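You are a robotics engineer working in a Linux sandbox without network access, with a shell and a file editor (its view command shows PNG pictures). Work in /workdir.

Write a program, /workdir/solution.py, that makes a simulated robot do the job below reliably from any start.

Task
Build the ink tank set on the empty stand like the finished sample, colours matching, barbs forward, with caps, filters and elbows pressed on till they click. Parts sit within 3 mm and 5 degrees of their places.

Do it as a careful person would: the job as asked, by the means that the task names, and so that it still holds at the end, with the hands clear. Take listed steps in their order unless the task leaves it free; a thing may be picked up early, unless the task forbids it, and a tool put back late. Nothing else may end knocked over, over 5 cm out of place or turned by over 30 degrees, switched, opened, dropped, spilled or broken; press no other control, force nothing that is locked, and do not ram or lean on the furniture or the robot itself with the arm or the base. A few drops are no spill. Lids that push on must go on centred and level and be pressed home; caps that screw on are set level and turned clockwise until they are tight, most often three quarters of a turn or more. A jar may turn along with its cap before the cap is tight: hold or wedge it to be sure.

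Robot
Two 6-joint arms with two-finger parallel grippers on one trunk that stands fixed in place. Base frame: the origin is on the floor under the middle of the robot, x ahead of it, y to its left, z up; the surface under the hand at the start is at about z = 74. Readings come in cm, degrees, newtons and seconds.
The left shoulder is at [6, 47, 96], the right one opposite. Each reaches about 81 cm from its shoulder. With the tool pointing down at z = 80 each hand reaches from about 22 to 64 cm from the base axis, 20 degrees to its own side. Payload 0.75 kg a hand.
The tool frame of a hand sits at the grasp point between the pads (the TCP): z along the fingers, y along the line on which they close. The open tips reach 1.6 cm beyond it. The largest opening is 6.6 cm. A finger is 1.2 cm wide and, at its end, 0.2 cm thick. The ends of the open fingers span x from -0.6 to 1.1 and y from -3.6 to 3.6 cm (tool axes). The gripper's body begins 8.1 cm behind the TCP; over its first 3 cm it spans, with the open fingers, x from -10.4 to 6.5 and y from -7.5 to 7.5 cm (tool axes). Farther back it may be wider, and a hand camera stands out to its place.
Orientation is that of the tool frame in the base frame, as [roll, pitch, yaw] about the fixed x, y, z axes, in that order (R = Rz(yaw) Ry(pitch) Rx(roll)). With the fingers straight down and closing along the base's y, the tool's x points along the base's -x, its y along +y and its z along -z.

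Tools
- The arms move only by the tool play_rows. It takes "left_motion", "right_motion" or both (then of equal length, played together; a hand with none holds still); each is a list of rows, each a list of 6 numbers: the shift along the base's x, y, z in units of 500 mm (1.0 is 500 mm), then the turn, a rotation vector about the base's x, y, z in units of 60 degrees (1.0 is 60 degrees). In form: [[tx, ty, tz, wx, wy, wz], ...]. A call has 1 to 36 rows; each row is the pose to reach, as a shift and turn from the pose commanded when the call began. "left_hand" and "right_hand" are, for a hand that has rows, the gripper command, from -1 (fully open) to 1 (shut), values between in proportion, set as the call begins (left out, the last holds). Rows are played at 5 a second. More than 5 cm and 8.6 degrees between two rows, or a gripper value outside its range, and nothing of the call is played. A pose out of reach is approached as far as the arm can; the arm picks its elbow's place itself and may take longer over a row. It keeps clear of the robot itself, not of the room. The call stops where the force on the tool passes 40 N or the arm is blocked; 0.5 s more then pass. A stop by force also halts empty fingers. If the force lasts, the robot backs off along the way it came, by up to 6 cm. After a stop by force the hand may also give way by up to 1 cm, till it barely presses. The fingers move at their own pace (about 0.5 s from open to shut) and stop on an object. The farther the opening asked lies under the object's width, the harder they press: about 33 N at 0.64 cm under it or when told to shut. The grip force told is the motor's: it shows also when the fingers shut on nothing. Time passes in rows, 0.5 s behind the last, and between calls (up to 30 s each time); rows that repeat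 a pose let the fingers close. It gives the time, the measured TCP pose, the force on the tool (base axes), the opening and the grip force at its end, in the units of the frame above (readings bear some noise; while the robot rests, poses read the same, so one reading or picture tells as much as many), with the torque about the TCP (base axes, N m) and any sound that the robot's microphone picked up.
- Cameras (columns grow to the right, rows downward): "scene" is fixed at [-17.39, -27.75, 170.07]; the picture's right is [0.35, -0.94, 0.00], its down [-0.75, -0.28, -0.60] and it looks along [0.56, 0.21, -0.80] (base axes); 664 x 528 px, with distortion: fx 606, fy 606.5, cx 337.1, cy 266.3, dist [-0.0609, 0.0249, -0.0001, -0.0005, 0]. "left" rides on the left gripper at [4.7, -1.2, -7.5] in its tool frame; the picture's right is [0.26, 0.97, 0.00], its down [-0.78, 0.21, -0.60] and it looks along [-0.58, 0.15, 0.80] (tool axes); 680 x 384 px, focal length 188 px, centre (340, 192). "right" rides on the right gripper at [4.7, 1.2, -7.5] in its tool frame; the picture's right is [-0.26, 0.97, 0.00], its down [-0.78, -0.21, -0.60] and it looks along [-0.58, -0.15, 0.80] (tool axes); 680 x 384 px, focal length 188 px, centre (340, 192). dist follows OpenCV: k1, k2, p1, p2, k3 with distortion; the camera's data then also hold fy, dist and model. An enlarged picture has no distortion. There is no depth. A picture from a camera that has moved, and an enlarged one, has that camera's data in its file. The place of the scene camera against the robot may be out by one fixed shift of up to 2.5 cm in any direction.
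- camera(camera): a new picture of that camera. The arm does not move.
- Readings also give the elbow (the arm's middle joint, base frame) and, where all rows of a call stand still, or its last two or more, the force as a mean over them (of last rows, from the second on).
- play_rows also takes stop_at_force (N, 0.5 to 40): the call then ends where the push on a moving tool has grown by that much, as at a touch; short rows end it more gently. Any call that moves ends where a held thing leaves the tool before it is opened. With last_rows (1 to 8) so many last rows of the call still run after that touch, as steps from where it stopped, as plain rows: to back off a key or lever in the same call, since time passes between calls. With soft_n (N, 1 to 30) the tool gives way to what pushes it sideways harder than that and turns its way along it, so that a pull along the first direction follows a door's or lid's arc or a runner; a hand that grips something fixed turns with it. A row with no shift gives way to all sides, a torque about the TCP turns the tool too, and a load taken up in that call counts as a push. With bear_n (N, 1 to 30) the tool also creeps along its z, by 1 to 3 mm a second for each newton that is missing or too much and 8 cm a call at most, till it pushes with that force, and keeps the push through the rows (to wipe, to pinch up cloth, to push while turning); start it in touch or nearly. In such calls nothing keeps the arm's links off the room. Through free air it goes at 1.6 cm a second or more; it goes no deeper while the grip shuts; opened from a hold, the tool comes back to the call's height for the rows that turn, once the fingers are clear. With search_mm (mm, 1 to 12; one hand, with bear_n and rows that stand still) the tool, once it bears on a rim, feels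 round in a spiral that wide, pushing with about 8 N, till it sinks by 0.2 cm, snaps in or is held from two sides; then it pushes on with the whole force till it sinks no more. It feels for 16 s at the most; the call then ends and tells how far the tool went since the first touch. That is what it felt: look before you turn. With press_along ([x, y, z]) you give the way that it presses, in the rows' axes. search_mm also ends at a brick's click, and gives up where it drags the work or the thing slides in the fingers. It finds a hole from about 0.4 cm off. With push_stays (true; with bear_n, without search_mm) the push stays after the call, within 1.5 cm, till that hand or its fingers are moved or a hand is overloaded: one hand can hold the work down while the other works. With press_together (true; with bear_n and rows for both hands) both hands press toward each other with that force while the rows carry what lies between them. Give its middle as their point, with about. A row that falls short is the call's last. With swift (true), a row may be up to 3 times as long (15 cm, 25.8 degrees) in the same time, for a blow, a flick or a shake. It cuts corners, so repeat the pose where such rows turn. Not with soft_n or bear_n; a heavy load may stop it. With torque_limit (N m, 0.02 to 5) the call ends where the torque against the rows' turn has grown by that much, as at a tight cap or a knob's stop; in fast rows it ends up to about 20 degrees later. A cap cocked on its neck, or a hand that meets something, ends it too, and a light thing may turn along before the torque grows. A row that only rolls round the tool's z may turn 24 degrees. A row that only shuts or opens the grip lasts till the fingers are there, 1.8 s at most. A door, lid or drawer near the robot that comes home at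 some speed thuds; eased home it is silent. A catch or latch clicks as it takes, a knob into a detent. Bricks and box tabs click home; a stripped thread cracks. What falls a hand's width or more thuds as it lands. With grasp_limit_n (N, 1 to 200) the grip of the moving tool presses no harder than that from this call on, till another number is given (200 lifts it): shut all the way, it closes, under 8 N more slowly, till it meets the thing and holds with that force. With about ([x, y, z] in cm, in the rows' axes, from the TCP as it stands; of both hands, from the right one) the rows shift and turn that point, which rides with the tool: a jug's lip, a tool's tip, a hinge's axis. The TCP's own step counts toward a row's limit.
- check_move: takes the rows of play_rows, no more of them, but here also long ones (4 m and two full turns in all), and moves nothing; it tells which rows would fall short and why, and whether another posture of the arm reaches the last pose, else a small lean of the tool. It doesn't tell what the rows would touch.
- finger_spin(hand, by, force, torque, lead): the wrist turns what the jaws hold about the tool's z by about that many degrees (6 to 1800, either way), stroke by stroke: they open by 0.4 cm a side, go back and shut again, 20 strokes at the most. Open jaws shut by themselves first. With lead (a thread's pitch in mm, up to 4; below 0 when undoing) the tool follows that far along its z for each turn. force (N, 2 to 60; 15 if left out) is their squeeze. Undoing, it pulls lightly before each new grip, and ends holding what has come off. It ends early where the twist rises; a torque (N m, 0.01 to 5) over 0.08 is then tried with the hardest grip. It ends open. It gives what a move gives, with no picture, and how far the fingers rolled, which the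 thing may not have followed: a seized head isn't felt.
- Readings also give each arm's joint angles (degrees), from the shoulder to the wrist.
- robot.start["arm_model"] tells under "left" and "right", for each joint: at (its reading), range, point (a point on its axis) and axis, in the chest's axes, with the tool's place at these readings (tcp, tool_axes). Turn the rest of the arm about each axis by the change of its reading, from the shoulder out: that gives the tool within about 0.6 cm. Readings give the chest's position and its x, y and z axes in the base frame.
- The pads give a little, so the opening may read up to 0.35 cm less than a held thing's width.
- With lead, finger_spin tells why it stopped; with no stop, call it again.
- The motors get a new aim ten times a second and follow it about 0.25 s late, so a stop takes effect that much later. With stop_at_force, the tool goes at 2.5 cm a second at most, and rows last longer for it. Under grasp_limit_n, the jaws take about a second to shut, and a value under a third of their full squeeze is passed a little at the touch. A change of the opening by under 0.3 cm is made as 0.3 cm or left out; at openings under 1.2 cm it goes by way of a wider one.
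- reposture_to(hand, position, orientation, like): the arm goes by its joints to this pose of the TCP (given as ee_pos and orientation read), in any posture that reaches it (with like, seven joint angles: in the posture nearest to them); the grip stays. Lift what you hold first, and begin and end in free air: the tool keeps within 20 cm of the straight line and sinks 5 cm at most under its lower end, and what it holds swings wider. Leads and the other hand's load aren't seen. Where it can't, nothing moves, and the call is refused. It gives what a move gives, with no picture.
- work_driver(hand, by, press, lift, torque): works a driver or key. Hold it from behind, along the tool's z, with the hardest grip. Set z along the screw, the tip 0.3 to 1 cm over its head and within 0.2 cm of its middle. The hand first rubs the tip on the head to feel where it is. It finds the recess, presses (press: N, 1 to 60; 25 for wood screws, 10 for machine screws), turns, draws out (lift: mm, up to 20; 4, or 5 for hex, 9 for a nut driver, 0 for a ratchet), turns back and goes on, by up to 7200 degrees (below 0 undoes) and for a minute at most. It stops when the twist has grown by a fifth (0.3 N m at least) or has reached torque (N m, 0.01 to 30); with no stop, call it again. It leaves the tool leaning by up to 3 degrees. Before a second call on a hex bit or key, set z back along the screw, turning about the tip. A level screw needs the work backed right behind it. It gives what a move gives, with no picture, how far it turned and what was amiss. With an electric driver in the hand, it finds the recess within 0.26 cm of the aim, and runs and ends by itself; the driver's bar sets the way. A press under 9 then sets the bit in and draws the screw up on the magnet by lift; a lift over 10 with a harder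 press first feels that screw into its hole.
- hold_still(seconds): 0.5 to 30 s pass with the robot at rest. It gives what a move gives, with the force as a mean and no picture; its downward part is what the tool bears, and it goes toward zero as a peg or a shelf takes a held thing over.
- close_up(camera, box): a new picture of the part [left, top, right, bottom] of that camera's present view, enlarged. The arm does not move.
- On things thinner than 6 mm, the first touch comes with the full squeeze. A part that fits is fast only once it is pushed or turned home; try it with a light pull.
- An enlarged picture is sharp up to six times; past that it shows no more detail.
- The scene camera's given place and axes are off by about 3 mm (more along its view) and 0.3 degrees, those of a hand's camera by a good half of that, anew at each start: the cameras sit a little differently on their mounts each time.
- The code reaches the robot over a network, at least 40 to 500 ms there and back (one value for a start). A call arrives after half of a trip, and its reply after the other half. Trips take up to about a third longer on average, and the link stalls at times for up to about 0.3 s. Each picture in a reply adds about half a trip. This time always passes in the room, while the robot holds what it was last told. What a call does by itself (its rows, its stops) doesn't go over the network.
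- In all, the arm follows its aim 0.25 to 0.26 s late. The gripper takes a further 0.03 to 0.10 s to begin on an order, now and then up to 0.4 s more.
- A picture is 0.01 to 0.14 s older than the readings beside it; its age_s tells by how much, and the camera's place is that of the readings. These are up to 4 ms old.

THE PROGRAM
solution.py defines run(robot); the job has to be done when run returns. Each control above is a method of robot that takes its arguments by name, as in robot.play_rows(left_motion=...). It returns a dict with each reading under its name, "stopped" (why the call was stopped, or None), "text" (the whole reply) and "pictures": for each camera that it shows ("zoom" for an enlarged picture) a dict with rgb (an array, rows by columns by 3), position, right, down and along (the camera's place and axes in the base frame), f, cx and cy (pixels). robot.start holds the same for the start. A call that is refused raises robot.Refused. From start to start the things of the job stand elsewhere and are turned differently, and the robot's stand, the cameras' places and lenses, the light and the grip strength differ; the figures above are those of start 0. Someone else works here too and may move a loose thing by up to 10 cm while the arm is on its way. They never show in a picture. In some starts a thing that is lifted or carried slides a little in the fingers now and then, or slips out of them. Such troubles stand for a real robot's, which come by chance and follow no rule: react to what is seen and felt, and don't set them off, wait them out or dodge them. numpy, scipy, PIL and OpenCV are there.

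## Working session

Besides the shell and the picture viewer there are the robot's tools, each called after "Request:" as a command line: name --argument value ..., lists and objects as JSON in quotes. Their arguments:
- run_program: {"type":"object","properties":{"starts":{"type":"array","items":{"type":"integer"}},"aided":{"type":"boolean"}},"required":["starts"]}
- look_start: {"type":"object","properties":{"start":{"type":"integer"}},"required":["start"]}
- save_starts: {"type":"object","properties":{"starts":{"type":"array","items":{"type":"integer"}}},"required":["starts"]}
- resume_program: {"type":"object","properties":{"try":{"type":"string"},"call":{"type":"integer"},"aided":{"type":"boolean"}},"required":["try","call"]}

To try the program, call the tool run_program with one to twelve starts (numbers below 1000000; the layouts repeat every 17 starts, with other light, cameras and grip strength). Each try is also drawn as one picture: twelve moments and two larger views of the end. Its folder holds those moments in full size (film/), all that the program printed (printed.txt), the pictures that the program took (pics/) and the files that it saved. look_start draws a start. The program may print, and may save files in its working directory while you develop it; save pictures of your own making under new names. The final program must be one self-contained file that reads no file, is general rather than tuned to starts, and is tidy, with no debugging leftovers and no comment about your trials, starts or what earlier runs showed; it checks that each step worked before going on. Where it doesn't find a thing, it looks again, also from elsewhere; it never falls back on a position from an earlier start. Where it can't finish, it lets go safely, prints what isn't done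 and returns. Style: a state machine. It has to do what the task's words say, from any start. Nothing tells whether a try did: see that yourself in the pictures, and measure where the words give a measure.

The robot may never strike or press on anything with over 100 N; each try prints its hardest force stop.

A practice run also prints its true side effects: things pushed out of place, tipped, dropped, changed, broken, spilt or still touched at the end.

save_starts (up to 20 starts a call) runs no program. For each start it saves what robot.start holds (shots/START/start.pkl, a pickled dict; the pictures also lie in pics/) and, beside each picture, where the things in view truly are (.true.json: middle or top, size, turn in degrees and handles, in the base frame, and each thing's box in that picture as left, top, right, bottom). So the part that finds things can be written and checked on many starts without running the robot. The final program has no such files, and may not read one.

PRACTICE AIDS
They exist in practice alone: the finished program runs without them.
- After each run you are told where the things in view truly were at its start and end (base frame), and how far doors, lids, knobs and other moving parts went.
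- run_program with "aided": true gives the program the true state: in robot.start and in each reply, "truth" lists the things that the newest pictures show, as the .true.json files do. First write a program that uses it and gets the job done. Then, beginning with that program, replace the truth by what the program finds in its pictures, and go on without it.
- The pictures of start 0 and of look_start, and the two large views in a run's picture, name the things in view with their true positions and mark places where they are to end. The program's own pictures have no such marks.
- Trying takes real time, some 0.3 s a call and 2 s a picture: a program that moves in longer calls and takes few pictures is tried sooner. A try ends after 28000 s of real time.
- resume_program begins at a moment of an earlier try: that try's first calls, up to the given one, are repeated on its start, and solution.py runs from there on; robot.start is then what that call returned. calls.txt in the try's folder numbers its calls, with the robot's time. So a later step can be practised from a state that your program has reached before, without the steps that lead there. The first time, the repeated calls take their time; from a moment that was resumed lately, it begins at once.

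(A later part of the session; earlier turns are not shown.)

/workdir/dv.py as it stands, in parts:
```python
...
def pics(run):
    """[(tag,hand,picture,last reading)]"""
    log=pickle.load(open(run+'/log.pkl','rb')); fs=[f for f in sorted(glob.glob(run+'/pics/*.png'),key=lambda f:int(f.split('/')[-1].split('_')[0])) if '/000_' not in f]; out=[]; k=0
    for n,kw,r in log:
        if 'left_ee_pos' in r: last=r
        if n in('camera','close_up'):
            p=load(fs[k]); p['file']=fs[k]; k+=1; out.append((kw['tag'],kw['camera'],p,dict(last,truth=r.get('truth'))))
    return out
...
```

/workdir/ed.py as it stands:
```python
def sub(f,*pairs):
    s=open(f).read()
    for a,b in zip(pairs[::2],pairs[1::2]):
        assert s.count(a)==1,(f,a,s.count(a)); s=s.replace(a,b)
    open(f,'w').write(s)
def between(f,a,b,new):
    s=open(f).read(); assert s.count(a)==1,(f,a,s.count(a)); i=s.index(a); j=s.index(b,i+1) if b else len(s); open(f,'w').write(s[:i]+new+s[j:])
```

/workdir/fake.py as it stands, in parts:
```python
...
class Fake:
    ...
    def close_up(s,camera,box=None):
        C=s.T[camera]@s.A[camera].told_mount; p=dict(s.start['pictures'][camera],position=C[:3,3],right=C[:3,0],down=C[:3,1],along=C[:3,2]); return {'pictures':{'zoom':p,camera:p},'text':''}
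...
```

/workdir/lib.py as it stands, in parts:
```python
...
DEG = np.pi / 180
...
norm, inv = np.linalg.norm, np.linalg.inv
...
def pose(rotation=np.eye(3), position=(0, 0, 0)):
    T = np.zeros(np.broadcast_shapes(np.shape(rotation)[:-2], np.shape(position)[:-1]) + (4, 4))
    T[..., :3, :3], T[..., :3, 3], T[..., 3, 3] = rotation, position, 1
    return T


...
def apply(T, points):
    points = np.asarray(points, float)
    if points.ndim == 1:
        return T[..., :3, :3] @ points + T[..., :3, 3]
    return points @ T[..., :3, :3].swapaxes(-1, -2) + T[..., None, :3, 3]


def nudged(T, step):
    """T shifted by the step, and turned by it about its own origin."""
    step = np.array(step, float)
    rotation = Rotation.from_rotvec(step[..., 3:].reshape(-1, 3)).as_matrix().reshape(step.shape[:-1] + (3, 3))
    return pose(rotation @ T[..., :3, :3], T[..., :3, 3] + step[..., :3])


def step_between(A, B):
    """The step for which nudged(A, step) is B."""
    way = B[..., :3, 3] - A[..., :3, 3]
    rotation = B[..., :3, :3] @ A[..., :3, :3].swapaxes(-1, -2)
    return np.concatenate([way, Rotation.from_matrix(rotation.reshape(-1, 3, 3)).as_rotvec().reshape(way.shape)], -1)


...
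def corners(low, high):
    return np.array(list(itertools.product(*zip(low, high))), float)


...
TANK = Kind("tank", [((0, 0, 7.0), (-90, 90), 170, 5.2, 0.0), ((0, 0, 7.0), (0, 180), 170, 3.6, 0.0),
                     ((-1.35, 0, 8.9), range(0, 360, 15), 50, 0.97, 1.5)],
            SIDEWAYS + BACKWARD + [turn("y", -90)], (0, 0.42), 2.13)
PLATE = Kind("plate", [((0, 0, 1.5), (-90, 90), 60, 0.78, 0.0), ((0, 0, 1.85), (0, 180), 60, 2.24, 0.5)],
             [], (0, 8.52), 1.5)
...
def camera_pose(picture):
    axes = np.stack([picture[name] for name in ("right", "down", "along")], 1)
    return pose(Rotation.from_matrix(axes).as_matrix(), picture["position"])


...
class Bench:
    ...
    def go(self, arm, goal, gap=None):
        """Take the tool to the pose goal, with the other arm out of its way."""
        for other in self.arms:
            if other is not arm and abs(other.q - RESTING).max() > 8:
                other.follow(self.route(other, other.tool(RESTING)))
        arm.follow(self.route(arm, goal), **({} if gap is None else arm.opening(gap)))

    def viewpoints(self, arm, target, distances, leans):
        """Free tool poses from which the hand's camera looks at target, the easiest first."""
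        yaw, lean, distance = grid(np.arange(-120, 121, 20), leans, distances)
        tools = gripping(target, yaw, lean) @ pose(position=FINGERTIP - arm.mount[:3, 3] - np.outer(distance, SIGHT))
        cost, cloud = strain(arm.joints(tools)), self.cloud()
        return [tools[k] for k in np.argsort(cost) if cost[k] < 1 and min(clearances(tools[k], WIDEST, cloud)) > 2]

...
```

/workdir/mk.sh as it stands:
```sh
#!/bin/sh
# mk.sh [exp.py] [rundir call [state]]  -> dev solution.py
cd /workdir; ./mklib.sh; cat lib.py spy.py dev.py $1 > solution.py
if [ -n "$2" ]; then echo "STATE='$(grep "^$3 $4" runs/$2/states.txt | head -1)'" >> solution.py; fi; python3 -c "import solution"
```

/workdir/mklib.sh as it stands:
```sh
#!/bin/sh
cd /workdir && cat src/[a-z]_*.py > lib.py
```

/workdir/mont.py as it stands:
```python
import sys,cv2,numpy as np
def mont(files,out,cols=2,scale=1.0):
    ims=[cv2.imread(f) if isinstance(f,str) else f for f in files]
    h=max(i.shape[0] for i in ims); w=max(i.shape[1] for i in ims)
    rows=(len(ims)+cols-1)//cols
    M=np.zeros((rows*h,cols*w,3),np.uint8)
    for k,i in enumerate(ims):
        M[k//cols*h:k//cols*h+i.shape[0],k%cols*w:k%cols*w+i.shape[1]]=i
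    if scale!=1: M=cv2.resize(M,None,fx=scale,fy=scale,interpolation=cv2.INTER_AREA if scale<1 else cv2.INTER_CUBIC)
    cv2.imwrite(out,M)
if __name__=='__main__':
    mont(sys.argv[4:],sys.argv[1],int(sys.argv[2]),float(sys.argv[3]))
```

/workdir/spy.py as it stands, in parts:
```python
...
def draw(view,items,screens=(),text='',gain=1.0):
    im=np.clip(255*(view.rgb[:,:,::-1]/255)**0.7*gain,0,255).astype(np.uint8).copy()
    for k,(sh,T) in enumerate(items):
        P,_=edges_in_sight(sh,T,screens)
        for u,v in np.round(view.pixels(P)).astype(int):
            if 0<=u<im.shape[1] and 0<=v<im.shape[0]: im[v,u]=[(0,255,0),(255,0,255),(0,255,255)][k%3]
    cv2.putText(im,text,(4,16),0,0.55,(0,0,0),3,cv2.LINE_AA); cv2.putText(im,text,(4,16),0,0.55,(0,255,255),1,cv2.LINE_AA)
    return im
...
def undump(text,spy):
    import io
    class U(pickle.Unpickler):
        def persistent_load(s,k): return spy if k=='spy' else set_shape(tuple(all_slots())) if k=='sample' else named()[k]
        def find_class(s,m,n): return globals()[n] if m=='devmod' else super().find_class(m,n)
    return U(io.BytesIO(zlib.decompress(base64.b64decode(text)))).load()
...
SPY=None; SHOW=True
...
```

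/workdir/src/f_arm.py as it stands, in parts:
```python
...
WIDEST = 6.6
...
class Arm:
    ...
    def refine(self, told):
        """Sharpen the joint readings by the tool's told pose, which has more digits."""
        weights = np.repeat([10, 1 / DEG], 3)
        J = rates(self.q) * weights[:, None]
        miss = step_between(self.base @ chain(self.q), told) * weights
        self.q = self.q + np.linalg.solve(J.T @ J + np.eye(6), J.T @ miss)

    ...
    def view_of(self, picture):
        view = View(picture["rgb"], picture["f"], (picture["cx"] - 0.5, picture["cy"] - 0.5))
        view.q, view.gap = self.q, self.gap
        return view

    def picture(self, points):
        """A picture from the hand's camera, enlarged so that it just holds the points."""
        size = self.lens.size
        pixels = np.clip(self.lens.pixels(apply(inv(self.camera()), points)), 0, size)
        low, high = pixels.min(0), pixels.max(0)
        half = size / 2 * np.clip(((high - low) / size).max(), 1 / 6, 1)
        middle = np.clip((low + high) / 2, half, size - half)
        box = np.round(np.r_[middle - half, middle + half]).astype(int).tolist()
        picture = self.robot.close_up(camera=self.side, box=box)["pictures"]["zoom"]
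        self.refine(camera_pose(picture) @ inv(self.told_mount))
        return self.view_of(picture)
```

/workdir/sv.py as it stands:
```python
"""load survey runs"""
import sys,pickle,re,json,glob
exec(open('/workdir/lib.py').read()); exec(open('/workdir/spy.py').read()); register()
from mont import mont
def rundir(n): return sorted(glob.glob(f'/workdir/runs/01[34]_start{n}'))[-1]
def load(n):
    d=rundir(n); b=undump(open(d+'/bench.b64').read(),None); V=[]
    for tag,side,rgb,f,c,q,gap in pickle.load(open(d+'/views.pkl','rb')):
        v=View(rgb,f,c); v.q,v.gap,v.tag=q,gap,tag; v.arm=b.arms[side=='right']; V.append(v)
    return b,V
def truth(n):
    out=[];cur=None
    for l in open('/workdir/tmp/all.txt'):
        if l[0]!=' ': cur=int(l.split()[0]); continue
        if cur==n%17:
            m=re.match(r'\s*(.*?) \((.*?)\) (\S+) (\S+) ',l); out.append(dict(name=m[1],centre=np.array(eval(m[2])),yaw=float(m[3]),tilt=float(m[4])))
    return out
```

```bash
cd /workdir; F='settle|sunk|stirred|lowered|pushed|PLACED|TEXT|SETBACK|END'; tail -n +56 runs/015_start2/say.txt | grep -E "$F" | cut -c1-200; echo; grep -E "$F|plan|see|gap" runs/015_start5/say.txt | cut -c1-170 | head -64
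```

```text
[140]   settle 1.6 2.2 1.0 0.4 0.6 0.2 [0.17 0.12 0.68] [-0.1   0.08 -0.29]
[141]   sunk [ 0.4  0.3  8.4 -0.2 -0.  -0.3] F[-4.7  5.7  5.5]
[142]   stirred [-0.6  2.5  1.8  0.3  0.3  0. ] F[-1.6  1.9  3.9]
[142]   lowered [-0.6  2.5  1.8  0.3  0.3  0. ] F[-1.6  1.9  3.9]
[144]   pushed 6 [-0.6  2.4  1.6  0.1  0.3 -0.3] F[ 5.9 -5.6  8.5]
[145]   pushed 12 [-0.6  2.5  1.5 -0.1  0.3 -0.3] F[ 5.8 -5.3 13. ]
[146]   pushed 18 [-0.7  2.7  1.4 -0.3  0.1 -0.3] F[ 0.7 -0.5 16. ]
[147]    TEXT heard: snap
[147]   pushed 24 [-0.7  2.4  0.3 -0.7 -0.2 -0.3] F[ 9.1 -8.8 19.9]
[148]   pushed 30 [-0.7  2.4 -0.  -1.2 -0.4 -0.3] F[ 6.5 -5.6 23.1]
[154]   PLACED blue elbow [ 0.2   0.17  0.79 -0.73 -0.23 -0.24]
[173]   settle 0.9 1.0 0.2 [ 0.22 -0.11  0.42] [ 0.05  0.05 -0.16]
[174]   sunk [-0.8 -0.6  3.3  0.2  0.1 -0.1] F[1.2 2.1 1.1]
[174]   lowered [-0.8 -0.6  3.3  0.2  0.1 -0.1] F[1.2 2.1 1.1]
[176]   pushed 6 [-1.1 -0.8  0.9  0.2  0.  -0.1] F[5.4 6.2 9.3]
[177]   pushed 12 [-1.  -0.8  0.7  0.4 -0.  -0.1] F[ 4.   5.1 14. ]
[178]    TEXT heard: snap
[178]   pushed 18 [-1.  -0.6 -0.3  0.8 -0.1 -0.6] F[ 5.1  4.6 14.7]
[179]   pushed 24 [-0.9 -0.5 -0.7  1.1 -0.2 -0.7] F[ 5.7  6.2 21.7]
[180]   pushed 30 [-1.3 -0.6 -2.7  1.6 -0.2 -0.9] F[ 7.9  7.9 25.1]
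[186]   PLACED yellow elbow [-0.74  0.18  0.7   0.65 -0.96 -0.19]
[197] END real 287 cpu 18

[34]   plan red tank 5.2 2 | l1.0 [44. 30.] h-83 l40 c1.3 > [60.  1.] h-45 l40 c1.3
[37]   see tank 0.90 n380 s1.2 [ 1.2 -0.8 -4.5 -0.3 -0.4 -0.6]
[39]   see tank 0.92 n376 s0.1 [-0.1 -0.1  0.   0.   0.  -0. ]
[41]   gap 0.9 0.97
[43]   see tank 0.96 n309 s0.3 [ 0.5  0.3  0.1  0.   0.1 -0.3]
[43]   plan red tank 3.1 2 | l1.0 [44. 30.] h-84 l40 c0.0 > [60.  1.] h-45 l40 c0.6
[45]   see set 0.84 n234 s0.3 [ 0.2  0.5 -0.5 -0.1  0.  -0.2]
[46]   see tank 0.92 n304 s0.3 [-0.5  0.3  0.2 -0.   0.2 -0.1]
[48]   see set 0.89 n187 s1.6 [-0.1 -0.2 -0.7 -0.  -0.2  0.3]
[49]   see tank 0.93 n307 s1.4 [ 0.2 -0.1 -0.2  0.1  0.   0.1]
[51]   see set 0.90 n179 s0.4 [ 0.1  0.4 -0.5  0.  -0.2  0. ]
[52]   see tank 0.92 n307 s0.0 [-0.  0.  0. -0.  0. -0.]
[67]   settle 2.9 2.0 3.0 0.5 1.9 0.7 0.9 1.3 [ 1.35 -0.03 -1.78] [-0.04 -0.05  0.09]
[68]   sunk [-0.4  0.4 15.2  0.4  0.3  0. ] F[-5.6  4.5  0. ]
[69]   lowered [-0.2  0.3  0.7  0.3  0.3  0.1] F[ 0.7 -1.4  2.3]
[71]   pushed 5 [-0.4  0.5 -1.3  0.2  0.2  0. ] F[ 1.5 -2.6  4.2]
[76]   see tank 0.82 n367 s1.3 [ 0.2 -0.4 -0.4 -0.2 -0.2 -0.1]
[77]   see set 0.92 n171 s1.7 [-0.3 -0.7 -0.5  0.2 -0.2  0.1]
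[77]   PLACED red tank [ 0.38  0.2  -1.67 -0.31 -0.14 -0.16]
[77]   plan blue tank 6.0 12 | l1.0 [52. 30.] h-133 l40 c2.1 > [60.  5.] h-0 l40 c1.3
[79]   see tank 0.81 n247 s0.9 [ 0.4 -1.2 -4.7 -0.4  0.1 -0.5]
[81]   see tank 0.79 n337 s0.5 [ 0.2  0.1  0.3 -0.2  0.2 -0.3]
[85]   gap 0.88 0.97
[87]   see tank 0.81 n241 s0.9 [ 0.8  0.8 -1.1  1.2  0.2 -0.3]
[87]   plan blue tank 3.2 2 | l1.0 [53. 30.] h-134 l41 c0.0 > [60.  5.] h0 l41 c0.7
[89]   see set 0.70 n305 s1.3 [-0.7  0.8 -0.8 -0.1 -0.9 -0.1]
[90]   see tank 0.91 n241 s0.3 [-0.2  0.3  0.1  0.3 -0.1  0.6]
[92]   see set 0.67 n294 s1.1 [ 0.5  0.1 -1.3  0.2 -0.7 -0.2]
[93]   see tank 0.89 n240 s0.0 [-0.   0.1 -0.   0.   0.   0.1]
[95]   see set 0.66 n189 s1.6 [-0.3  0.1 -1.7  0.4 -0.4 -0.1]
[96]   see tank 0.90 n242 s1.4 [ 0.1  0.1 -0.1 -0.   0.1  0.1]
[109]   settle 0.9 1.0 0.4 1.7 0.4 0.2 0.7 1.0 [-0.28  1.01 -5.03] [-0.21  0.16  0.3 ]
[110]   sunk [-1.4 -1.2 22.  -0.1  0.2  0.5] F[-3.7  4.3  1.6]
[111]   stirred [ 2.4 -0.4 21.7 -0.1 -0.5 -0. ] F[-2.1  1.6  2.9]
[113] SETBACK blue tank it does not go in
[114]   see set 0.75 n191 s0.9 [-0.2 -0.3 -2.   0.4 -0.3 -0.2]
[115]   see tank 0.88 n226 s1.2 [-2.1 -0.2 -0.3 -0.1  2.3 -0.1]
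[117]   see set 0.69 n189 s1.1 [-0.9 -0.6 -0.6 -0.1 -0.8  0.3]
[118]   see tank 0.91 n226 s0.1 [-0.  -0.  -0.1 -0.   0.1 -0.2]
[130]   settle 1.7 1.4 0.1 1.0 1.0 0.3 0.3 1.3 [ 0.47 -1.19 -1.12] [ 0.13 -0.07  0.15]
[131]   sunk [ 0.9  1.6 21.8  0.2 -0.2  0.4] F[-0.5  0.6 -0.5]
[132]   stirred [-1.5  0.4 16.   0.4  0.3 -0. ] F[-1.7  1.9 -0.2]
[133]   lowered [-1.4  0.2  3.2  0.2  0.1 -0. ] F[0.6 0.4 1.1]
[135]   pushed 5 [-3.3  0.7  0.4 -0.2  0.5  0.6] F[ 3.7 -4.5  1.4]
[140]   see tank 0.85 n298 s1.3 [ 3.8 -1.  -1.   0.5  0.2 -0.5]
[141]   see set 0.68 n242 s1.2 [ 0.8  0.6 -2.   0.6 -0.5  0.3]
[141]   PLACED blue tank [-1.22 -0.63  0.56 -0.49  0.63 -0.06]
[141]   plan yellow tank 7.6 4 | l3.6 [53. 21.] h19 l20 c0.1 > [40. -7.] h-60 l20 c0.1 | r1.0 [40. -7.] h-15 l35 c1.2 > [60. -3.] h45 l35 c1.2
[143]   see tank 0.83 n395 s0.7 [-0.4 -0.1 -4.5  0.  -0.1 -0.1]
[145]   see tank 0.82 n396 s1.5 [ 0.2 -0.5 -0.  -0.1 -0.  -0.2]
[149]   gap 3.52 3.6
[151]   see tank 0.82 n381 s0.6 [ 0.6  0.4  0.9 -0.1 -0.2 -0.1]
[151]   plan yellow tank 7.4 4 | l3.6 [53. 21.] h20 l19 c0.0 > [40. -7.] h-59 l19 c0.1 | r1.0 [40. -7.] h-15 l35 c1.2 > [60. -3.] h45 l35 c1.2
[153]   see tank 0.82 n382 s0.1 [-0.   0.2 -0.   0.2 -0.1  0.1]
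[160]   see tank 0.86 n395 s2.5 [-0.   0.2 -0.7 -1.5 -0.2  0.5]
[160]   plan yellow tank 4.8 2 | r1.0 [41. -6.] h-14 l35 c1.2 > [60. -3.] h45 l35 c1.2
[163]   see tank 0.87 n407 s0.8 [-0.4  0.1 -1.3  0.5  0.2  0.2]
[165]   see tank 0.88 n393 s0.2 [-0.2  0.2 -0.2  0.   0.   0. ]
[167]   gap 0.9 0.97
[169]   see tank 0.91 n320 s0.2 [ 0.3  0.2 -0.1  0.1  0.1  0. ]
[169]   plan yellow tank 2.9 2 | r1.0 [41. -6.] h-14 l35 c0.0 > [60. -3.] h45 l35 c0.4
[171]   see set 0.74 n325 s1.3 [-1.2 -0.6 -1.5 -0.  -0.9 -0.2]
[172]   see tank 0.83 n320 s0.9 [-0.7 -0.5  0.8  0.2 -0.   0.2]
[174]   see set 0.68 n362 s2.2 [-1.  -0.4  0.3  0.1 -1.2  0.1]
```

```bash
cd /workdir; F='settle|sunk|stirred|lowered|pushed|PLACED|TEXT|SETBACK|END'; grep -E "$F|plan|see|gap" runs/015_start6/say.txt | cut -c1-170 | head -42
```

```text
[34]   plan red tank 2.8 8 | l3.6 [29.  9.] h-77 l10 c0.0 > [45.  1.] h180 l10 c0.2
[37]   see tank 0.83 n194 s1.3 [-5.   1.  -7.2  0.  -0.1 -0.1]
[39]   see tank 0.78 n195 s1.2 [-0.2  0.1  1.2 -0.3  0.  -0.1]
[43]   gap 3.55 3.6
[45]   see tank 0.79 n150 s1.2 [-0.6  1.2  0.6  0.2 -0.7  0. ]
[45]   plan red tank 2.8 2 | l3.6 [29.  9.] h-77 l10 c0.0 > [45.  1.] h180 l10 c0.3
[47]   see set 0.88 n286 s0.4 [-0.8  0.4 -0.5  0.2 -0.1 -0.1]
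[48]   see tank 0.80 n151 s0.4 [-0.6 -0.   0.1 -0.1  1.   0.3]
[50]   see set 0.79 n232 s0.4 [-0.6  0.4 -0.7  0.1 -0.1  0.1]
[51]   see tank 0.82 n186 s1.7 [ 1.   0.2 -0.2  0.3 -1.7  0.1]
[65]   settle 2.8 1.1 1.7 0.6 1.3 1.2 1.8 0.9 [-0.6   0.69 -4.79] [ 0.2  -0.02 -0.09]
[66]   sunk [ 0.1  0.8 19.7  0.1 -0.  -0.1] F[-5.1  7.6 -0.1]
[67]   stirred [ 0.5  0.  19.7 -0.2 -0.1 -0.2] F[-3.9  5.3  0.9]
[69] SETBACK red tank it does not go in
[70]   see set 0.83 n203 s0.4 [ 0.3 -0.1 -0.4  0.2 -0.2  0. ]
[71]   see tank 0.82 n186 s0.2 [-0.  -0.2  0.1 -0.3  0.1 -0. ]
[78]   settle 1.3 1.5 0.9 0.2 [ 0.08 -0.14 -1.9 ] [ 0.05 -0.22  0.03]
[79]   sunk [-0.6  0.6 19.5  0.2  0.   0. ] F[-4.7  7.4  0.6]
[80]   stirred [ 0.3 -0.5 19.6 -0.1 -0.2  0. ] F[-0.6  0.3  6.1]
[82] SETBACK red tank it does not go in
[83]   see set 0.81 n285 s0.6 [-0.4  0.1 -0.5  0.3 -0.3 -0. ]
[84]   see tank 0.79 n151 s1.5 [-0.6  0.1  0.1  0.1  0.8 -0.2]
[86]   see set 0.80 n228 s1.6 [ 0.  -0.1 -0.8  0.1 -0.3  0.1]
[87]   see tank 0.82 n186 s0.4 [ 0.7  0.1 -0.1  0.2 -0.9  0.1]
[105]   settle 2.3 0.6 1.4 0.8 1.6 0.2 0.7 1.9 [ 0.42 -1.88 -5.26] [ 0.36  0.26 -0.24]
[106]   sunk [-0.3  0.2 19.7 -0.1 -0.2 -0.3] F[ 1.2 -1.5  4.2]
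[107]   stirred [-0.2  0.2 19.7 -0.1 -0.2 -0.3] F[ 0.  -1.1  5.8]
[109] SETBACK red tank it does not go in
[110]   see set 0.79 n292 s0.6 [-0.4 -0.1 -0.7  0.2 -0.4 -0. ]
[111]   see tank 0.80 n151 s1.5 [-0.7 -0.   0.3 -0.1  1.  -0.1]
[113]   see set 0.80 n200 s0.6 [-0.1 -0.1 -0.6  0.1 -0.4  0. ]
[114]   see tank 0.76 n151 s0.3 [-0.3  0.  -0.4  0.1  0.4  0.1]
[121]   settle 2.7 0.5 1.6 0.1 [ 0.05  0.08 -0.37] [-0.02 -0.13  0.19]
[122]   sunk [-0.7 -0.1 22.  -0.1 -0.2  0.2] F[ 1.1 -1.5 -0.6]
[123]   stirred [-1.  -0.8 20.1 -0.1 -0.1 -0.2] F[ 1.5 -2.4  2. ]
[125] SETBACK red tank it does not go in
[126]   see set 0.73 n146 s0.4 [-0.  -0.1 -0.6  0.1  0.2 -0.2]
[127]   see tank 0.78 n151 s0.1 [-0.   0.   0.1  0.1  0.1 -0. ]
[129]   see set 0.79 n273 s0.4 [ 0.3 -0.1 -0.7  0.2  0.1  0.1]
[130]   see tank 0.78 n152 s1.6 [ 0.3 -0.1  0.1 -0.2 -0.5 -0.1]
[132]   see set 0.80 n211 s1.7 [ 0.  -0.2 -0.7  0.1 -0.4  0.1]
[133]   see tank 0.80 n152 s0.3 [-0.2 -0.1  0.3 -0.2  0.7  0.1]
```

```bash
cd /workdir
cat > t12.py <<'E'
from sv import *
for run in ('015_start2','015_start5'):
  log=pickle.load(open(f'runs/{run}/log.pkl','rb')); D={'left':[],'right':[]}
  for i,(n,kw,r) in enumerate(log):
    if 'left_ee_pos' in r: last=r
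    if n=='close_up':
        h=kw['camera']; T=pose(Rotation.from_euler('xyz',last[h+'_orientation'],True).as_matrix(),last[h+'_ee_pos']); D[h].append((i,inv(T)@camera_pose(r['pictures']['zoom'])))
  for h in D:
    P=np.array([inv(M)[:3,3] for i,M in D[h]]); E=(P-np.median(P,0))*10; print(run,h,np.median(abs(E),0),[(D[h][k][0],E[k].round(1).tolist()) for k in np.nonzero(norm(E,axis=1)>.35)[0]])
print(log[66][2]['pictures'],log[66][2].keys())
E
python3 t12.py; python3 mont.py tmp/a.png 3 1 runs/015_start2/d0066* runs/015_start2/d0067* runs/015_start2/d0085* runs/015_start6/d0070* runs/015_start6/d0071* runs/015_start6/d0081* runs/015_start5/d0095* runs/015_start5/d0096* runs/015_start5/d0112*
```

```text
015_start2 left [0.25 0.17 0.19] [(3, [1.2, 0.0, -0.0]), (5, [1.3, 0.4, 0.4]), (7, [1.3, 0.3, 0.4]), (9, [0.4, 0.4, -0.1]), (11, [1.0, 0.4, 0.3]), (13, [0.9, 0.5, 1.0]), (15, [1.7, 0.5, 0.5]), (17, [1.1, 0.1, -0.4]), (64, [0.1, 0.3, 0.3]), (66, [0.0, -0.1, -0.3]), (96, [-0.2, -0.5, -0.2]), (97, [-0.3, -0.5, -0.1]), (120, [1.4, 0.4, 0.1]), (122, [1.5, 0.0, 0.0]), (127, [1.6, -0.1, 0.2]), (129, [-0.4, -0.2, -0.1]), (130, [-0.5, 0.0, -0.2]), (132, [-0.1, -0.1, -0.5]), (133, [0.0, -0.1, -0.4]), (149, [-0.1, 0.4, 0.0]), (154, [-0.2, -0.2, 0.3])]
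015_start2 right [0.14 0.12 0.18] [(20, [0.0, -0.2, 0.3]), (22, [0.2, -0.4, 0.2]), (24, [0.4, -0.1, 0.2]), (30, [-0.2, 0.2, 0.4]), (38, [-0.3, 0.1, -0.5]), (107, [-0.4, 0.1, -0.0]), (159, [-0.2, -0.3, -0.1]), (167, [0.0, 0.4, -0.3]), (168, [-0.1, 0.4, -0.3]), (186, [0.0, -0.2, 0.3]), (188, [-0.6, 0.1, 0.2]), (190, [-0.4, 0.1, -0.2])]
015_start5 left [0.2  0.2  0.43] [(3, [0.1, 0.4, 0.1]), (9, [-0.2, -0.3, -0.5]), (11, [0.5, -0.3, -0.8]), (13, [-0.7, 1.6, -0.1]), (17, [0.3, -0.5, -0.6]), (37, [0.2, -0.0, -0.4]), (39, [0.4, -0.1, -0.9]), (43, [0.5, -0.4, -0.7]), (45, [0.2, 0.3, -0.3]), (46, [0.1, 0.5, -0.3]), (48, [0.2, 0.1, -0.2]), (70, [0.2, 0.2, -0.3]), (76, [0.4, -0.1, -0.2]), (77, [0.6, -0.5, -0.1]), (79, [-0.3, -0.6, -1.2]), (81, [-0.7, -0.7, -1.3]), (87, [-0.6, -0.5, -1.1]), (89, [-0.1, 0.5, 0.6]), (90, [-0.1, 0.6, 0.6]), (92, [-0.3, 0.1, 0.4]), (93, [-0.3, -0.1, 0.6]), (95, [-0.1, 0.1, 0.5]), (96, [-0.1, 0.1, 0.5]), (112, [-0.4, 0.2, 0.4]), (114, [-0.1, -0.2, 0.4]), (115, [-0.0, -0.6, 0.4]), (117, [0.2, 0.2, 0.8]), (118, [0.2, -0.0, 0.9]), (134, [-0.1, 0.1, 0.7]), (136, [-0.2, -0.0, 0.6]), (140, [-0.4, -0.3, 0.7]), (141, [-0.2, -0.6, 0.7]), (143, [-0.7, 0.3, 0.0]), (145, [-0.6, 0.5, 0.2]), (151, [-0.3, 0.3, 0.1]), (153, [-0.1, -0.0, -0.9]), (160, [0.5, -0.6, -0.5])]
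015_start5 right [0.22 0.1  0.15] [(30, [0.2, 0.0, -0.3]), (34, [-0.3, -0.0, 0.1]), (163, [0.6, -0.1, -0.2]), (165, [0.5, -0.1, -0.5]), (169, [0.4, -0.2, 0.2]), (172, [-0.3, 0.3, -0.1]), (175, [-0.2, -0.2, 0.2])]
{} dict_keys(['stopped', 'text', 'time', 'left_ee_pos', 'left_orientation', 'left_wrist_force', 'left_ft_torque', 'left_finger_gap', 'left_finger_force', 'left_joint angles', 'left_elbow', 'right_ee_pos', 'right_orientation', 'right_wrist_force', 'right_ft_torque', 'right_finger_gap', 'right_finger_force', 'right_joint angles', 'right_elbow', "left joints allow a turn about the tool's z of", 'chest position', 'chest axes', 'truth', 'pictures'])
```

View /workdir/tmp/a.png

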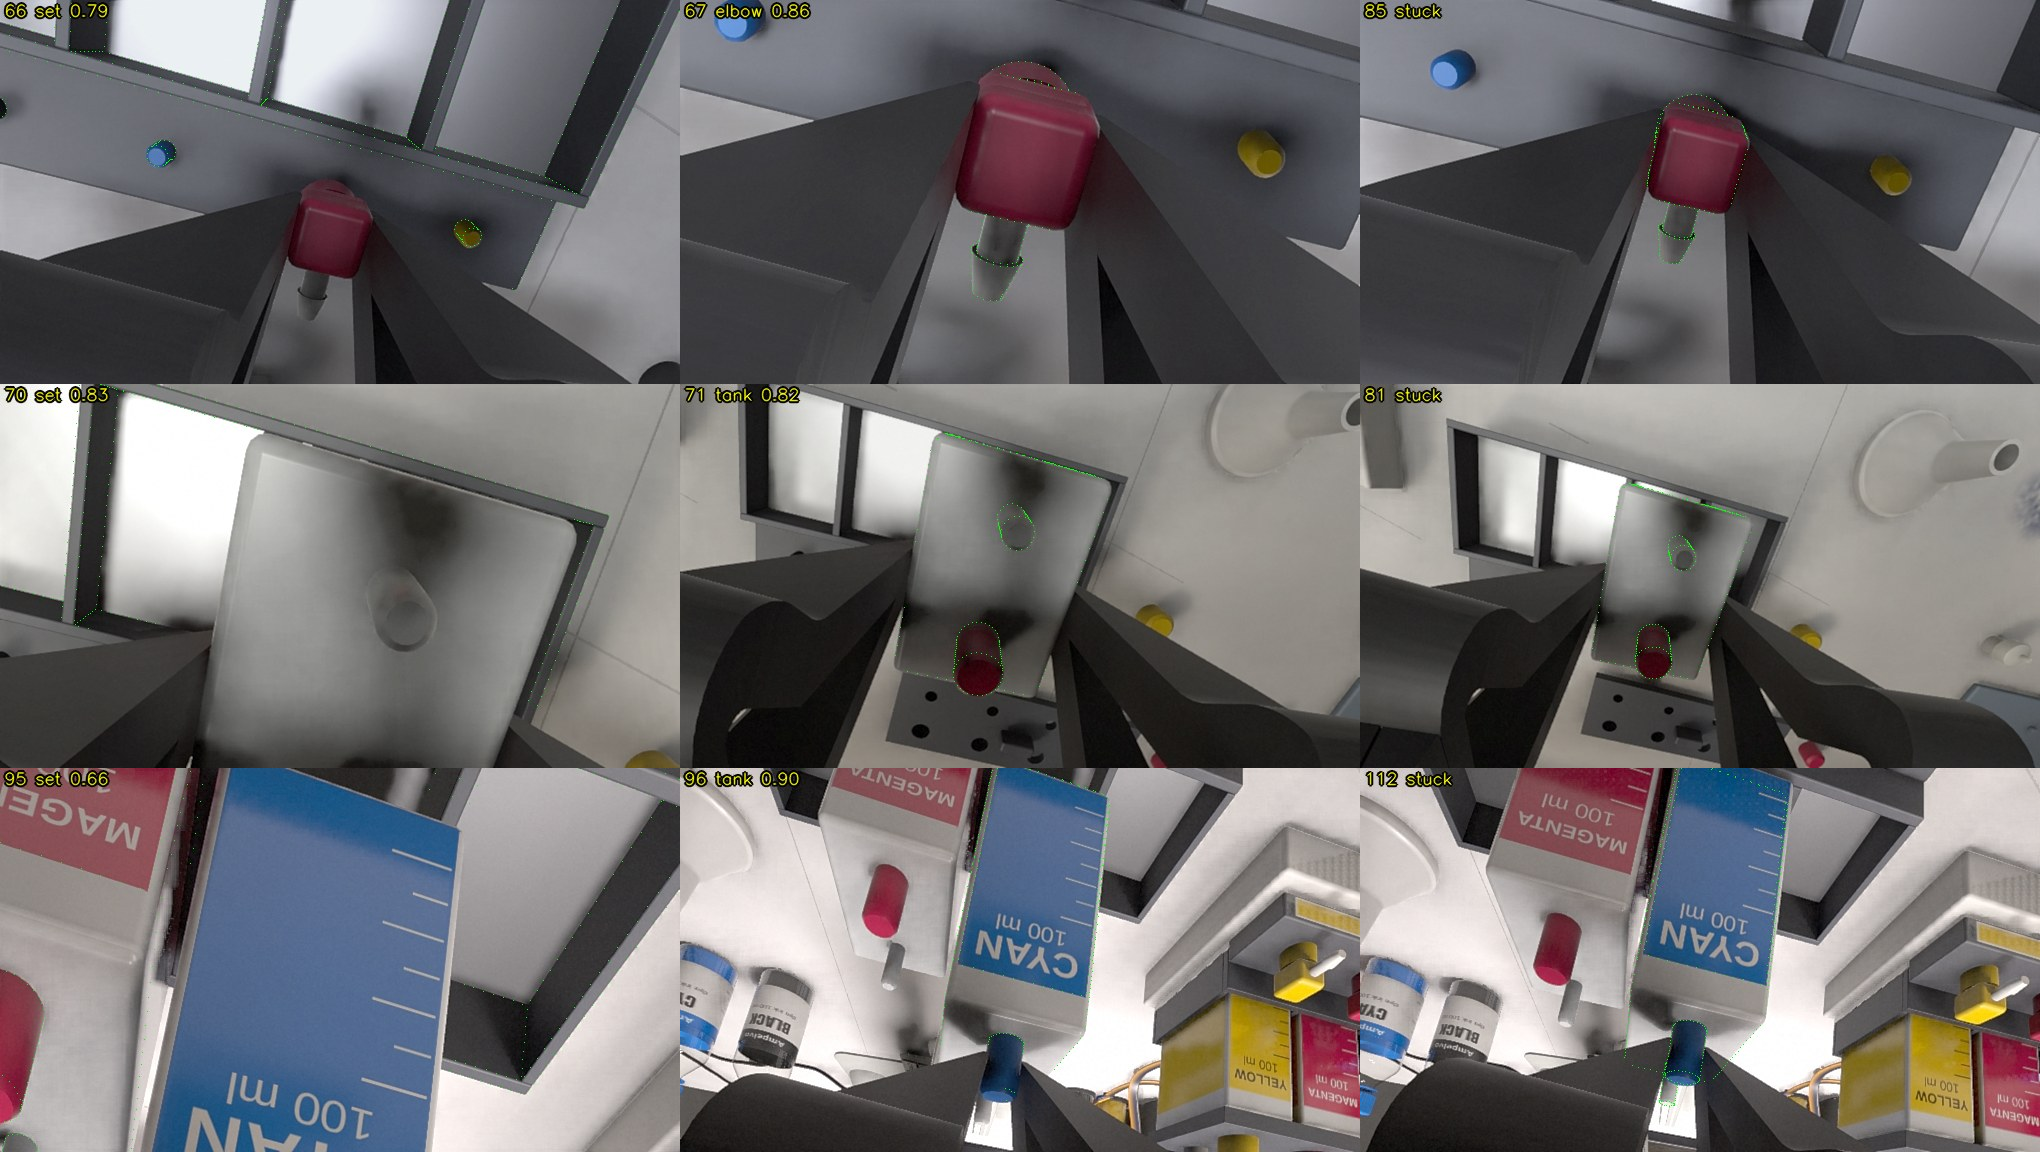

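```bash
cd /workdir; cat > t12.py <<'E'
from sv import *
from scipy.optimize import least_squares
for run in ('015_start2','015_start5','015_start6'):
  log=pickle.load(open(f'runs/{run}/log.pkl','rb')); D={'left':[],'right':[]}
  b=undump(open(f'runs/{run}/states.txt').readlines()[3].split()[2],None)
  for i,(n,kw,r) in enumerate(log):
    if 'left_ee_pos' in r: last=r
    if n=='close_up':
        h=kw['camera']; T=pose(Rotation.from_euler('xyz',last[h+'_orientation'],True).as_matrix(),last[h+'_ee_pos']); D[h].append((T,camera_pose(r['pictures']['zoom'])))
  for a in b.bench.arms:
    T,C=map(np.array,zip(*D[a.side]))
    f=lambda x:(step_between(nudged(T@nudged(a.mount,x[:6]),x[6:]),C)/[.1,.1,.1,DEG,DEG,DEG])
    x=least_squares(lambda x:np.r_[f(x).ravel(),x*.1],np.zeros(12)).x; U=[.1,.1,.1,DEG,DEG,DEG]
    print(run,a.side,len(T),'mount',a.mount[:3,3],'d',x[:6]/U,'base',x[6:]/U,'res',f(x).std(0),abs(f(x)[:,:3]).max().round(2))
E
python3 t12.py
```

```text
015_start2 left 29 mount [ 4.8  -1.06 -7.48] d [-0.84 -1.86 -0.73 -0.29  0.17 -0.06] base [-0.17 -0.83 -1.05  0.01 -0.06 -0.04] res [0.21 0.13 0.16 0.04 0.04 0.03] 0.59
015_start2 right 30 mount [ 4.88  1.27 -7.22] d [-1.69 -0.25 -3.45  0.3   0.01 -0.03] base [-0.21 -0.13  0.14  0.02 -0.07 -0.06] res [0.16 0.2  0.21 0.03 0.03 0.04] 0.54
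015_start5 left 44 mount [ 4.65 -1.31 -7.6 ] d [ 0.68  0.71  0.44 -0.43  0.2  -0.18] base [-0.7  -0.74 -1.15 -0.06  0.07 -0.03] res [0.15 0.21 0.36 0.04 0.04 0.04] 1.59
015_start5 right 15 mount [ 4.57  1.28 -7.19] d [ 1.24 -0.32 -3.59  0.3   0.01  0.07] base [-0.44 -0.2   0.18 -0.06  0.09 -0.04] res [0.17 0.12 0.17 0.02 0.03 0.03] 0.33
015_start6 left 44 mount [ 4.74 -1.1  -7.64] d [-0.22 -1.51  0.55 -0.31 -0.05  0.02] base [-0.64 -0.56 -1.46 -0.04  0.05 -0.07] res [0.16 0.14 0.24 0.03 0.03 0.03] 0.47
015_start6 right 8 mount [ 4.72  1.12 -7.5 ] d [-0.59  1.39 -1.28  0.31  0.12  0.11] base [-0.25 -0.05 -0.49 -0.04  0.07  0.  ] res [0.13 0.17 0.21 0.04 0.02 0.03] 0.49
```

```bash
cd /workdir; cat shapecal.py; ls runs/015_start5/pics | head -8; python3 - <<'E'
import dv
for r in ('runs/005_start0','runs/005_start15'):
    print([(k,t if isinstance(t,str) else t[:2],round(p['f'])) for k,(t,h,p,l) in enumerate(dv.pics(r))])
E
```

```text
from dv import *; from lib import *
import inspect
def defaults(f): return {k:v.default for k,v in inspect.signature(f).parameters.items() if v.default is not inspect._empty}
def calib(obs,theta,free,iters=5,slack=0.08,sig=0.2,minscore=0.3):
    """obs: dict(T,prior,cov,parts=[(view,builder(theta)->shape,screens)])"""
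    theta=dict(theta); th0=np.array([theta[k] for k in free]); n=len(free)
    for it in range(iters):
        H=np.eye(n)/sig**2; g=(th0-[theta[k] for k in free])/sig**2; back=[]; cache={}; rs=[]
        for o in obs:
            A=np.zeros((6+n,6+n)); b=np.zeros(6+n); T=o['T']; eye=inv(T)[:3,3]; sc=[]
            for view,build,screens in o['parts']:
                if build not in cache: cache[build]=[build(**theta)]+[build(**dict(theta,**{k:theta[k]+1e-5})) for k in free]
                S=cache[build]; P,D,sh=S[0].outline(eye); P=apply(T,P); D=D@T[:3,:3].T
                px,N,run=across(view,P,D); per=view.f/P[:,2]
                k=sh&unscreened(P,screens)&view.contains(px,4)&(run>0.25*per)
                if k.sum()<10: continue
                s=np.maximum(slack*per[k]*0.6**it,0.8)[:,None]
                off,clear,crest=edge_candidates(view,px[k],N[k],int(2.5*np.median(s))+3)
                J=[pixel_rates(view,P[k],N[k],T[:3,3])]
                for S2 in S[1:]:
                    S2.solids=[]; P2=S2.outline(eye)[0]
                    J.append((((view.pixels(apply(T,P2[k]))-px[k])*N[k]).sum(1)/1e-5)[:,None] if len(P2)==len(P) else np.zeros((k.sum(),1)))
                J=np.hstack(J); v=clear*np.sqrt(crest/(crest.max(1,keepdims=True)+1e-6))*np.exp(-.5*(off/s)**2); sc.append(v.max(1)); v*=0.15/s**2/(v.sum(1,keepdims=True)+.25)
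                A+=J.T@(J*v.sum(1,keepdims=True)); b+=J.T@(v*off).sum(1)
            o['score']=np.concatenate(sc).mean() if sc else 0
            F=np.linalg.inv(o['cov']); A[:6,:6]+=F; b[:6]+=F@step_between(T,o['prior'])
            Ai=np.linalg.inv(A[:6,:6]); back.append((Ai,A[:6,6:],b[:6]))
            if o['score']>minscore: H+=A[6:,6:]-A[6:,:6]@Ai@A[:6,6:]; g+=b[6:]-A[6:,:6]@Ai@b[:6]
        d=np.linalg.solve(H,g)
        for k,x in zip(free,d): theta[k]+=x
        for o,(Ai,B,b) in zip(obs,back): o['T']=nudged(o['T'],Ai@(b-B@d))
    print('scores',np.round([o['score'] for o in obs],2))
    print(', '.join(f'{k}={theta[k]:.3f}({e:.3f})' for k,e in zip(free,np.sqrt(np.diag(np.linalg.inv(H))))))
    return theta
def pair(gap):
    def build(**th):
        f=finger_shape(**th); return Shape().include(f,shift(y=gap/2)).include(f,shift(y=-gap/2)@np.diag([1.,-1,1,1]))
    return build
def camcov(T,s,a):
    A=np.eye(6); p=T[:3,3]; A[:3,3:]=-np.array([[0,-p[2],p[1]],[p[2],0,-p[0]],[-p[1],p[0],0]])
    return A@np.diag([s*s]*3+[(a*DEG)**2]*3)@A.T
def fscreen(p,r,h):
    f=finger_shape(); f.block((-1.8,0.5,-9),(3.0,2.6,-4.2)); g=r[h+'_finger_gap']
    return [(Shape().include(f,shift(y=g/2)).include(f,shift(y=-g/2)@np.diag([1.,-1,1,1])),inv(campose(p))@rpose(r,h),0.2)]
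def search(view,sh,T,scr,per,reach,rots=(-4,-2,0,2,4),scales=(0.96,1,1.04),cov=None,slack=0.2,n=3):
    c=apply(T,sh.middle); a=view.aimed(c,per,sh.radius*1.3+reach); res=[]
    for ro in rots:
        for s in scales:
            T1=shift(*(c*(s-1)))@nudged(pose(),np.r_[0,0,0,unit(c)*ro*DEG])@T
            res.append(slide(a,sh,T1,int(reach*per),scr))
    res.sort(key=lambda r:-r[0])
    return max((Fit([view],sh,T1,T,camcov(T,1.5,4) if cov is None else cov,scr,slack) for s,T1 in res[:n]),key=lambda f:f.score)
000_left.json
000_left.png
000_right.json
000_right.png
000_scene.json
000_scene.png
003_zoom.json
003_zoom.png
[(0, 'stand', 605), (1, 'stand', 504), (2, 'stand', 550), (3, 'stand', 554), (4, 'stand', 632), (5, 'stand', 655), (6, 'stand', 414), (7, 'stand', 453), (8, 'stand', 792), (9, 'stand', 530), (10, 'stand', 686), (11, 'stand', 693), (12, 'stand', 643), (13, 'stand', 558), (14, 'tank cover plate', 327), (15, 'tank cover plate', 426), (16, 'black filler cap', 828), (17, 'white disc filter', 858), (18, 'black outlet elbow', 783), (19, 'white disc filter', 809), (20, 'blue outlet elbow', 809), (21, 'red filler cap', 819), (22, 'red filler cap', 858), (23, 'red outlet elbow', 828), (24, 'fingers', 1201), (25, 'fingers', 188), (26, 'fingers', 1092), (27, 'fingers', 874), (28, 'fingers', 188), (29, 'stand', 554), (30, 'stand', 632), (31, 'stand', 605), (32, 'stand', 424), (33, 'stand', 534), (34, 'stand', 526), (35, 'stand', 605), (36, 'stand', 924), (37, 'stand', 563), (38, 'stand', 610), (39, 'stand', 699), (40, 'stand', 699), (41, 'stand', 445), (42, 'stand', 632), (43, 'black square tank', 515), (44, 'black square tank', 421), (45, 'blue square tank', 490), (46, 'blue square tank', 405), (47, 'fingers', 1162), (48, 'fingers', 188), (49, 'fingers', 1075), (50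, 'fingers', 856), (51, 'fingers', 188)]
[(0, 'stand', 450), (1, 'stand', 550), (2, 'stand', 554), (3, 'stand', 515), (4, 'stand', 480), (5, 'stand', 616), (6, 'stand', 538), (7, 'stand', 500), (8, 'stand', 655), (9, 'stand', 586), (10, 'stand', 456), (11, 'stand', 576), (12, 'stand', 590), (13, 'stand', 471), (14, 'tank cover plate', 335), (15, 'tank cover plate', 434), (16, 'black filler cap', 868), (17, 'black filler cap', 819), (18, 'white disc filter', 819), (19, 'black outlet elbow', 848), (20, 'black outlet elbow', 750), (21, 'blue filler cap', 848), (22, 'blue outlet elbow', 792), (23, 'white disc filter', 800), (24, 'yellow outlet elbow', 838), (25, 'fingers', 1181), (26, 'fingers', 188), (27, 'fingers', 1075), (28, 'fingers', 874), (29, 'fingers', 188), (30, 'stand', 809), (31, 'stand', 468), (32, 'stand', 538), (33, 'stand', 484), (34, 'stand', 643), (35, 'stand', 626), (36, 'stand', 511), (37, 'stand', 673), (38, 'stand', 595), (39, 'stand', 507), (40, 'stand', 567), (41, 'stand', 610), (42, 'stand', 439), (43, 'stand', 626), (44, 'black square tank', 480), (45, 'black square tank', 439), (46, 'blue square tank', 515), (47, 'blue square tank', 434), (48, 'fingers', 1162), (49, 'fingers', 188), (50, 'fingers', 1059), (51, 'fingers', 862), (52, 'fingers', 188)]
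```

```bash
cd /workdir; python3 - <<'E'
from ed import *
sub('src/f_arm.py','''        picture = self.robot.close_up(camera=self.side, box=box)["pictures"]["zoom"]
        self.refine(camera_pose(picture) @ inv(self.told_mount))
        return self.view_of(picture)
''','''        return self.view_of(self.robot.close_up(camera=self.side, box=box)["pictures"]["zoom"])
''')
E
cat > e11.py <<'E'
def prepare(b):
    B=b.bench; a=B.arms[0]; S=B.others[-1][1]; V=[]
    def shot(tag,p,r):
        v=a.picture(p+corners((-r,-r,-r),(r,r,r))); cv2.imwrite(f'z{SPY.n:03d}_{tag}.png',draw(v,[],(),tag))
    def at(p,d,leans):
        P=B.viewpoints(a,p,d,leans); B.go(a,P[0],WIDEST)
    at(apply(S,(0,-4,10)),(15,17),(50,55))
    shot('cap',apply(S,(-1.35,-6,10.1)),.5); shot('filter',apply(S,(1.46,-6,10.5)),.5); shot('cap',apply(S,(-1.35,-2,10.1)),.5)
    t=[p for p in B.parts if p.kind is TANK and p.colour=='yellow'][0]
    at(apply(t.T,(0,0,9)),(14,16),(40,50,55)); shot('neck',apply(t.T,(-1.35,0,8.8)),.5); shot('vent',apply(t.T,(1.46,0,8.8)),.5)
    at(apply(B.stand,(-4.4,4,1.5)),(14,16),(35,40,45)); shot('peg',apply(B.stand,(-4.4,2,1.5)),.5); shot('corner',apply(B.stand,(-4.4,8,1.2)),.5); shot('pocket',apply(B.stand,(2,4,2)),.5)
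    t=[p for p in B.parts if p.kind is PLATE][0]
    at(apply(t.T,(0,0,1)),(14,16),(25,30)); shot('holes',apply(t.T,(0,2,.75)),.5)
    raise KeyboardInterrupt
E
./mk.sh e11.py 015_start6 34 choose
```

```text
(no output)
```

Request:
resume_program --try "015_start6" --call 34 --aided true

```text
start 6: the program ran to its end; ended at 103 s after 14 calls; force stops 0; side effects: none; picture: runs/016_start6/film.png
truly, at the start (base frame, cm): tank cover plate middle [32.1, -4.8, 75.1], turned -93.0 degrees; black square tank middle [25.9, 26.4, 78.8], turned -97.0 degrees; blue square tank middle [37.7, 41.7, 78.8], turned 146.0 degrees; red square tank middle [29.1, 9.3, 78.8], turned 13.0 degrees; yellow square tank middle [38.0, 25.6, 78.8], turned 105.0 degrees; black filler cap middle [27.5, -16.4, 74.8], turned 171.0 degrees; white disc filter middle [44.4, -24.3, 75.3], turned 82.0 degrees; black outlet elbow middle [35.6, -20.2, 75.0], turned -140.0 degrees; blue filler cap middle [38.0, -43.2, 75.4], turned 47.0 degrees; white disc filter middle [43.9, -38.3, 75.3], turned -160.0 degrees; blue outlet elbow middle [21.9, -25.2, 75.0], turned 144.0 degrees; red filler cap middle [31.8, -16.0, 74.8], turned -171.0 degrees; white disc filter middle [45.8, -45.7, 75.3], turned 132.0 degrees; red outlet elbow middle [22.4, -36.2, 75.0], turned 167.0 degrees; yellow filler cap middle [41.7, -10.4, 74.8], turned -147.0 degrees; white disc filter middle [24.0, -21.1, 75.3], turned 6.0 degrees
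truly, at the end (base frame, cm): tank cover plate middle [32.1, -4.8, 75.1], turned -93.0 degrees; black square tank middle [25.9, 26.4, 78.8], turned -97.0 degrees; blue square tank middle [37.7, 41.7, 78.8], turned 146.0 degrees; red square tank middle [29.1, 9.3, 78.8], turned 13.0 degrees; yellow square tank middle [38.0, 25.6, 78.8], turned 105.0 degrees; black filler cap middle [27.5, -16.4, 74.8], turned 171.0 degrees; white disc filter middle [44.4, -24.3, 75.3], turned 82.0 degrees; black outlet elbow middle [35.6, -20.2, 75.0], turned -140.0 degrees; blue filler cap middle [38.0, -43.2, 75.4], turned 47.0 degrees; white disc filter middle [43.9, -38.3, 75.3], turned -160.0 degrees; blue outlet elbow middle [21.9, -25.2, 75.0], turned 144.0 degrees; red filler cap middle [31.8, -16.0, 74.8], turned -171.0 degrees; white disc filter middle [45.8, -45.7, 75.3], turned 132.0 degrees; red outlet elbow middle [22.4, -36.2, 75.0], turned 167.0 degrees; yellow filler cap middle [41.7, -10.4, 74.8], turned -147.0 degrees; white disc filter middle [24.0, -21.1, 75.3], turned 6.0 degrees
```

```bash
cd /workdir; tail -5 runs/016*/say.txt; python3 mont.py tmp/a.png 3 1 runs/016*/z*.png
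```

```text
[48] END real 24 cpu 1
```

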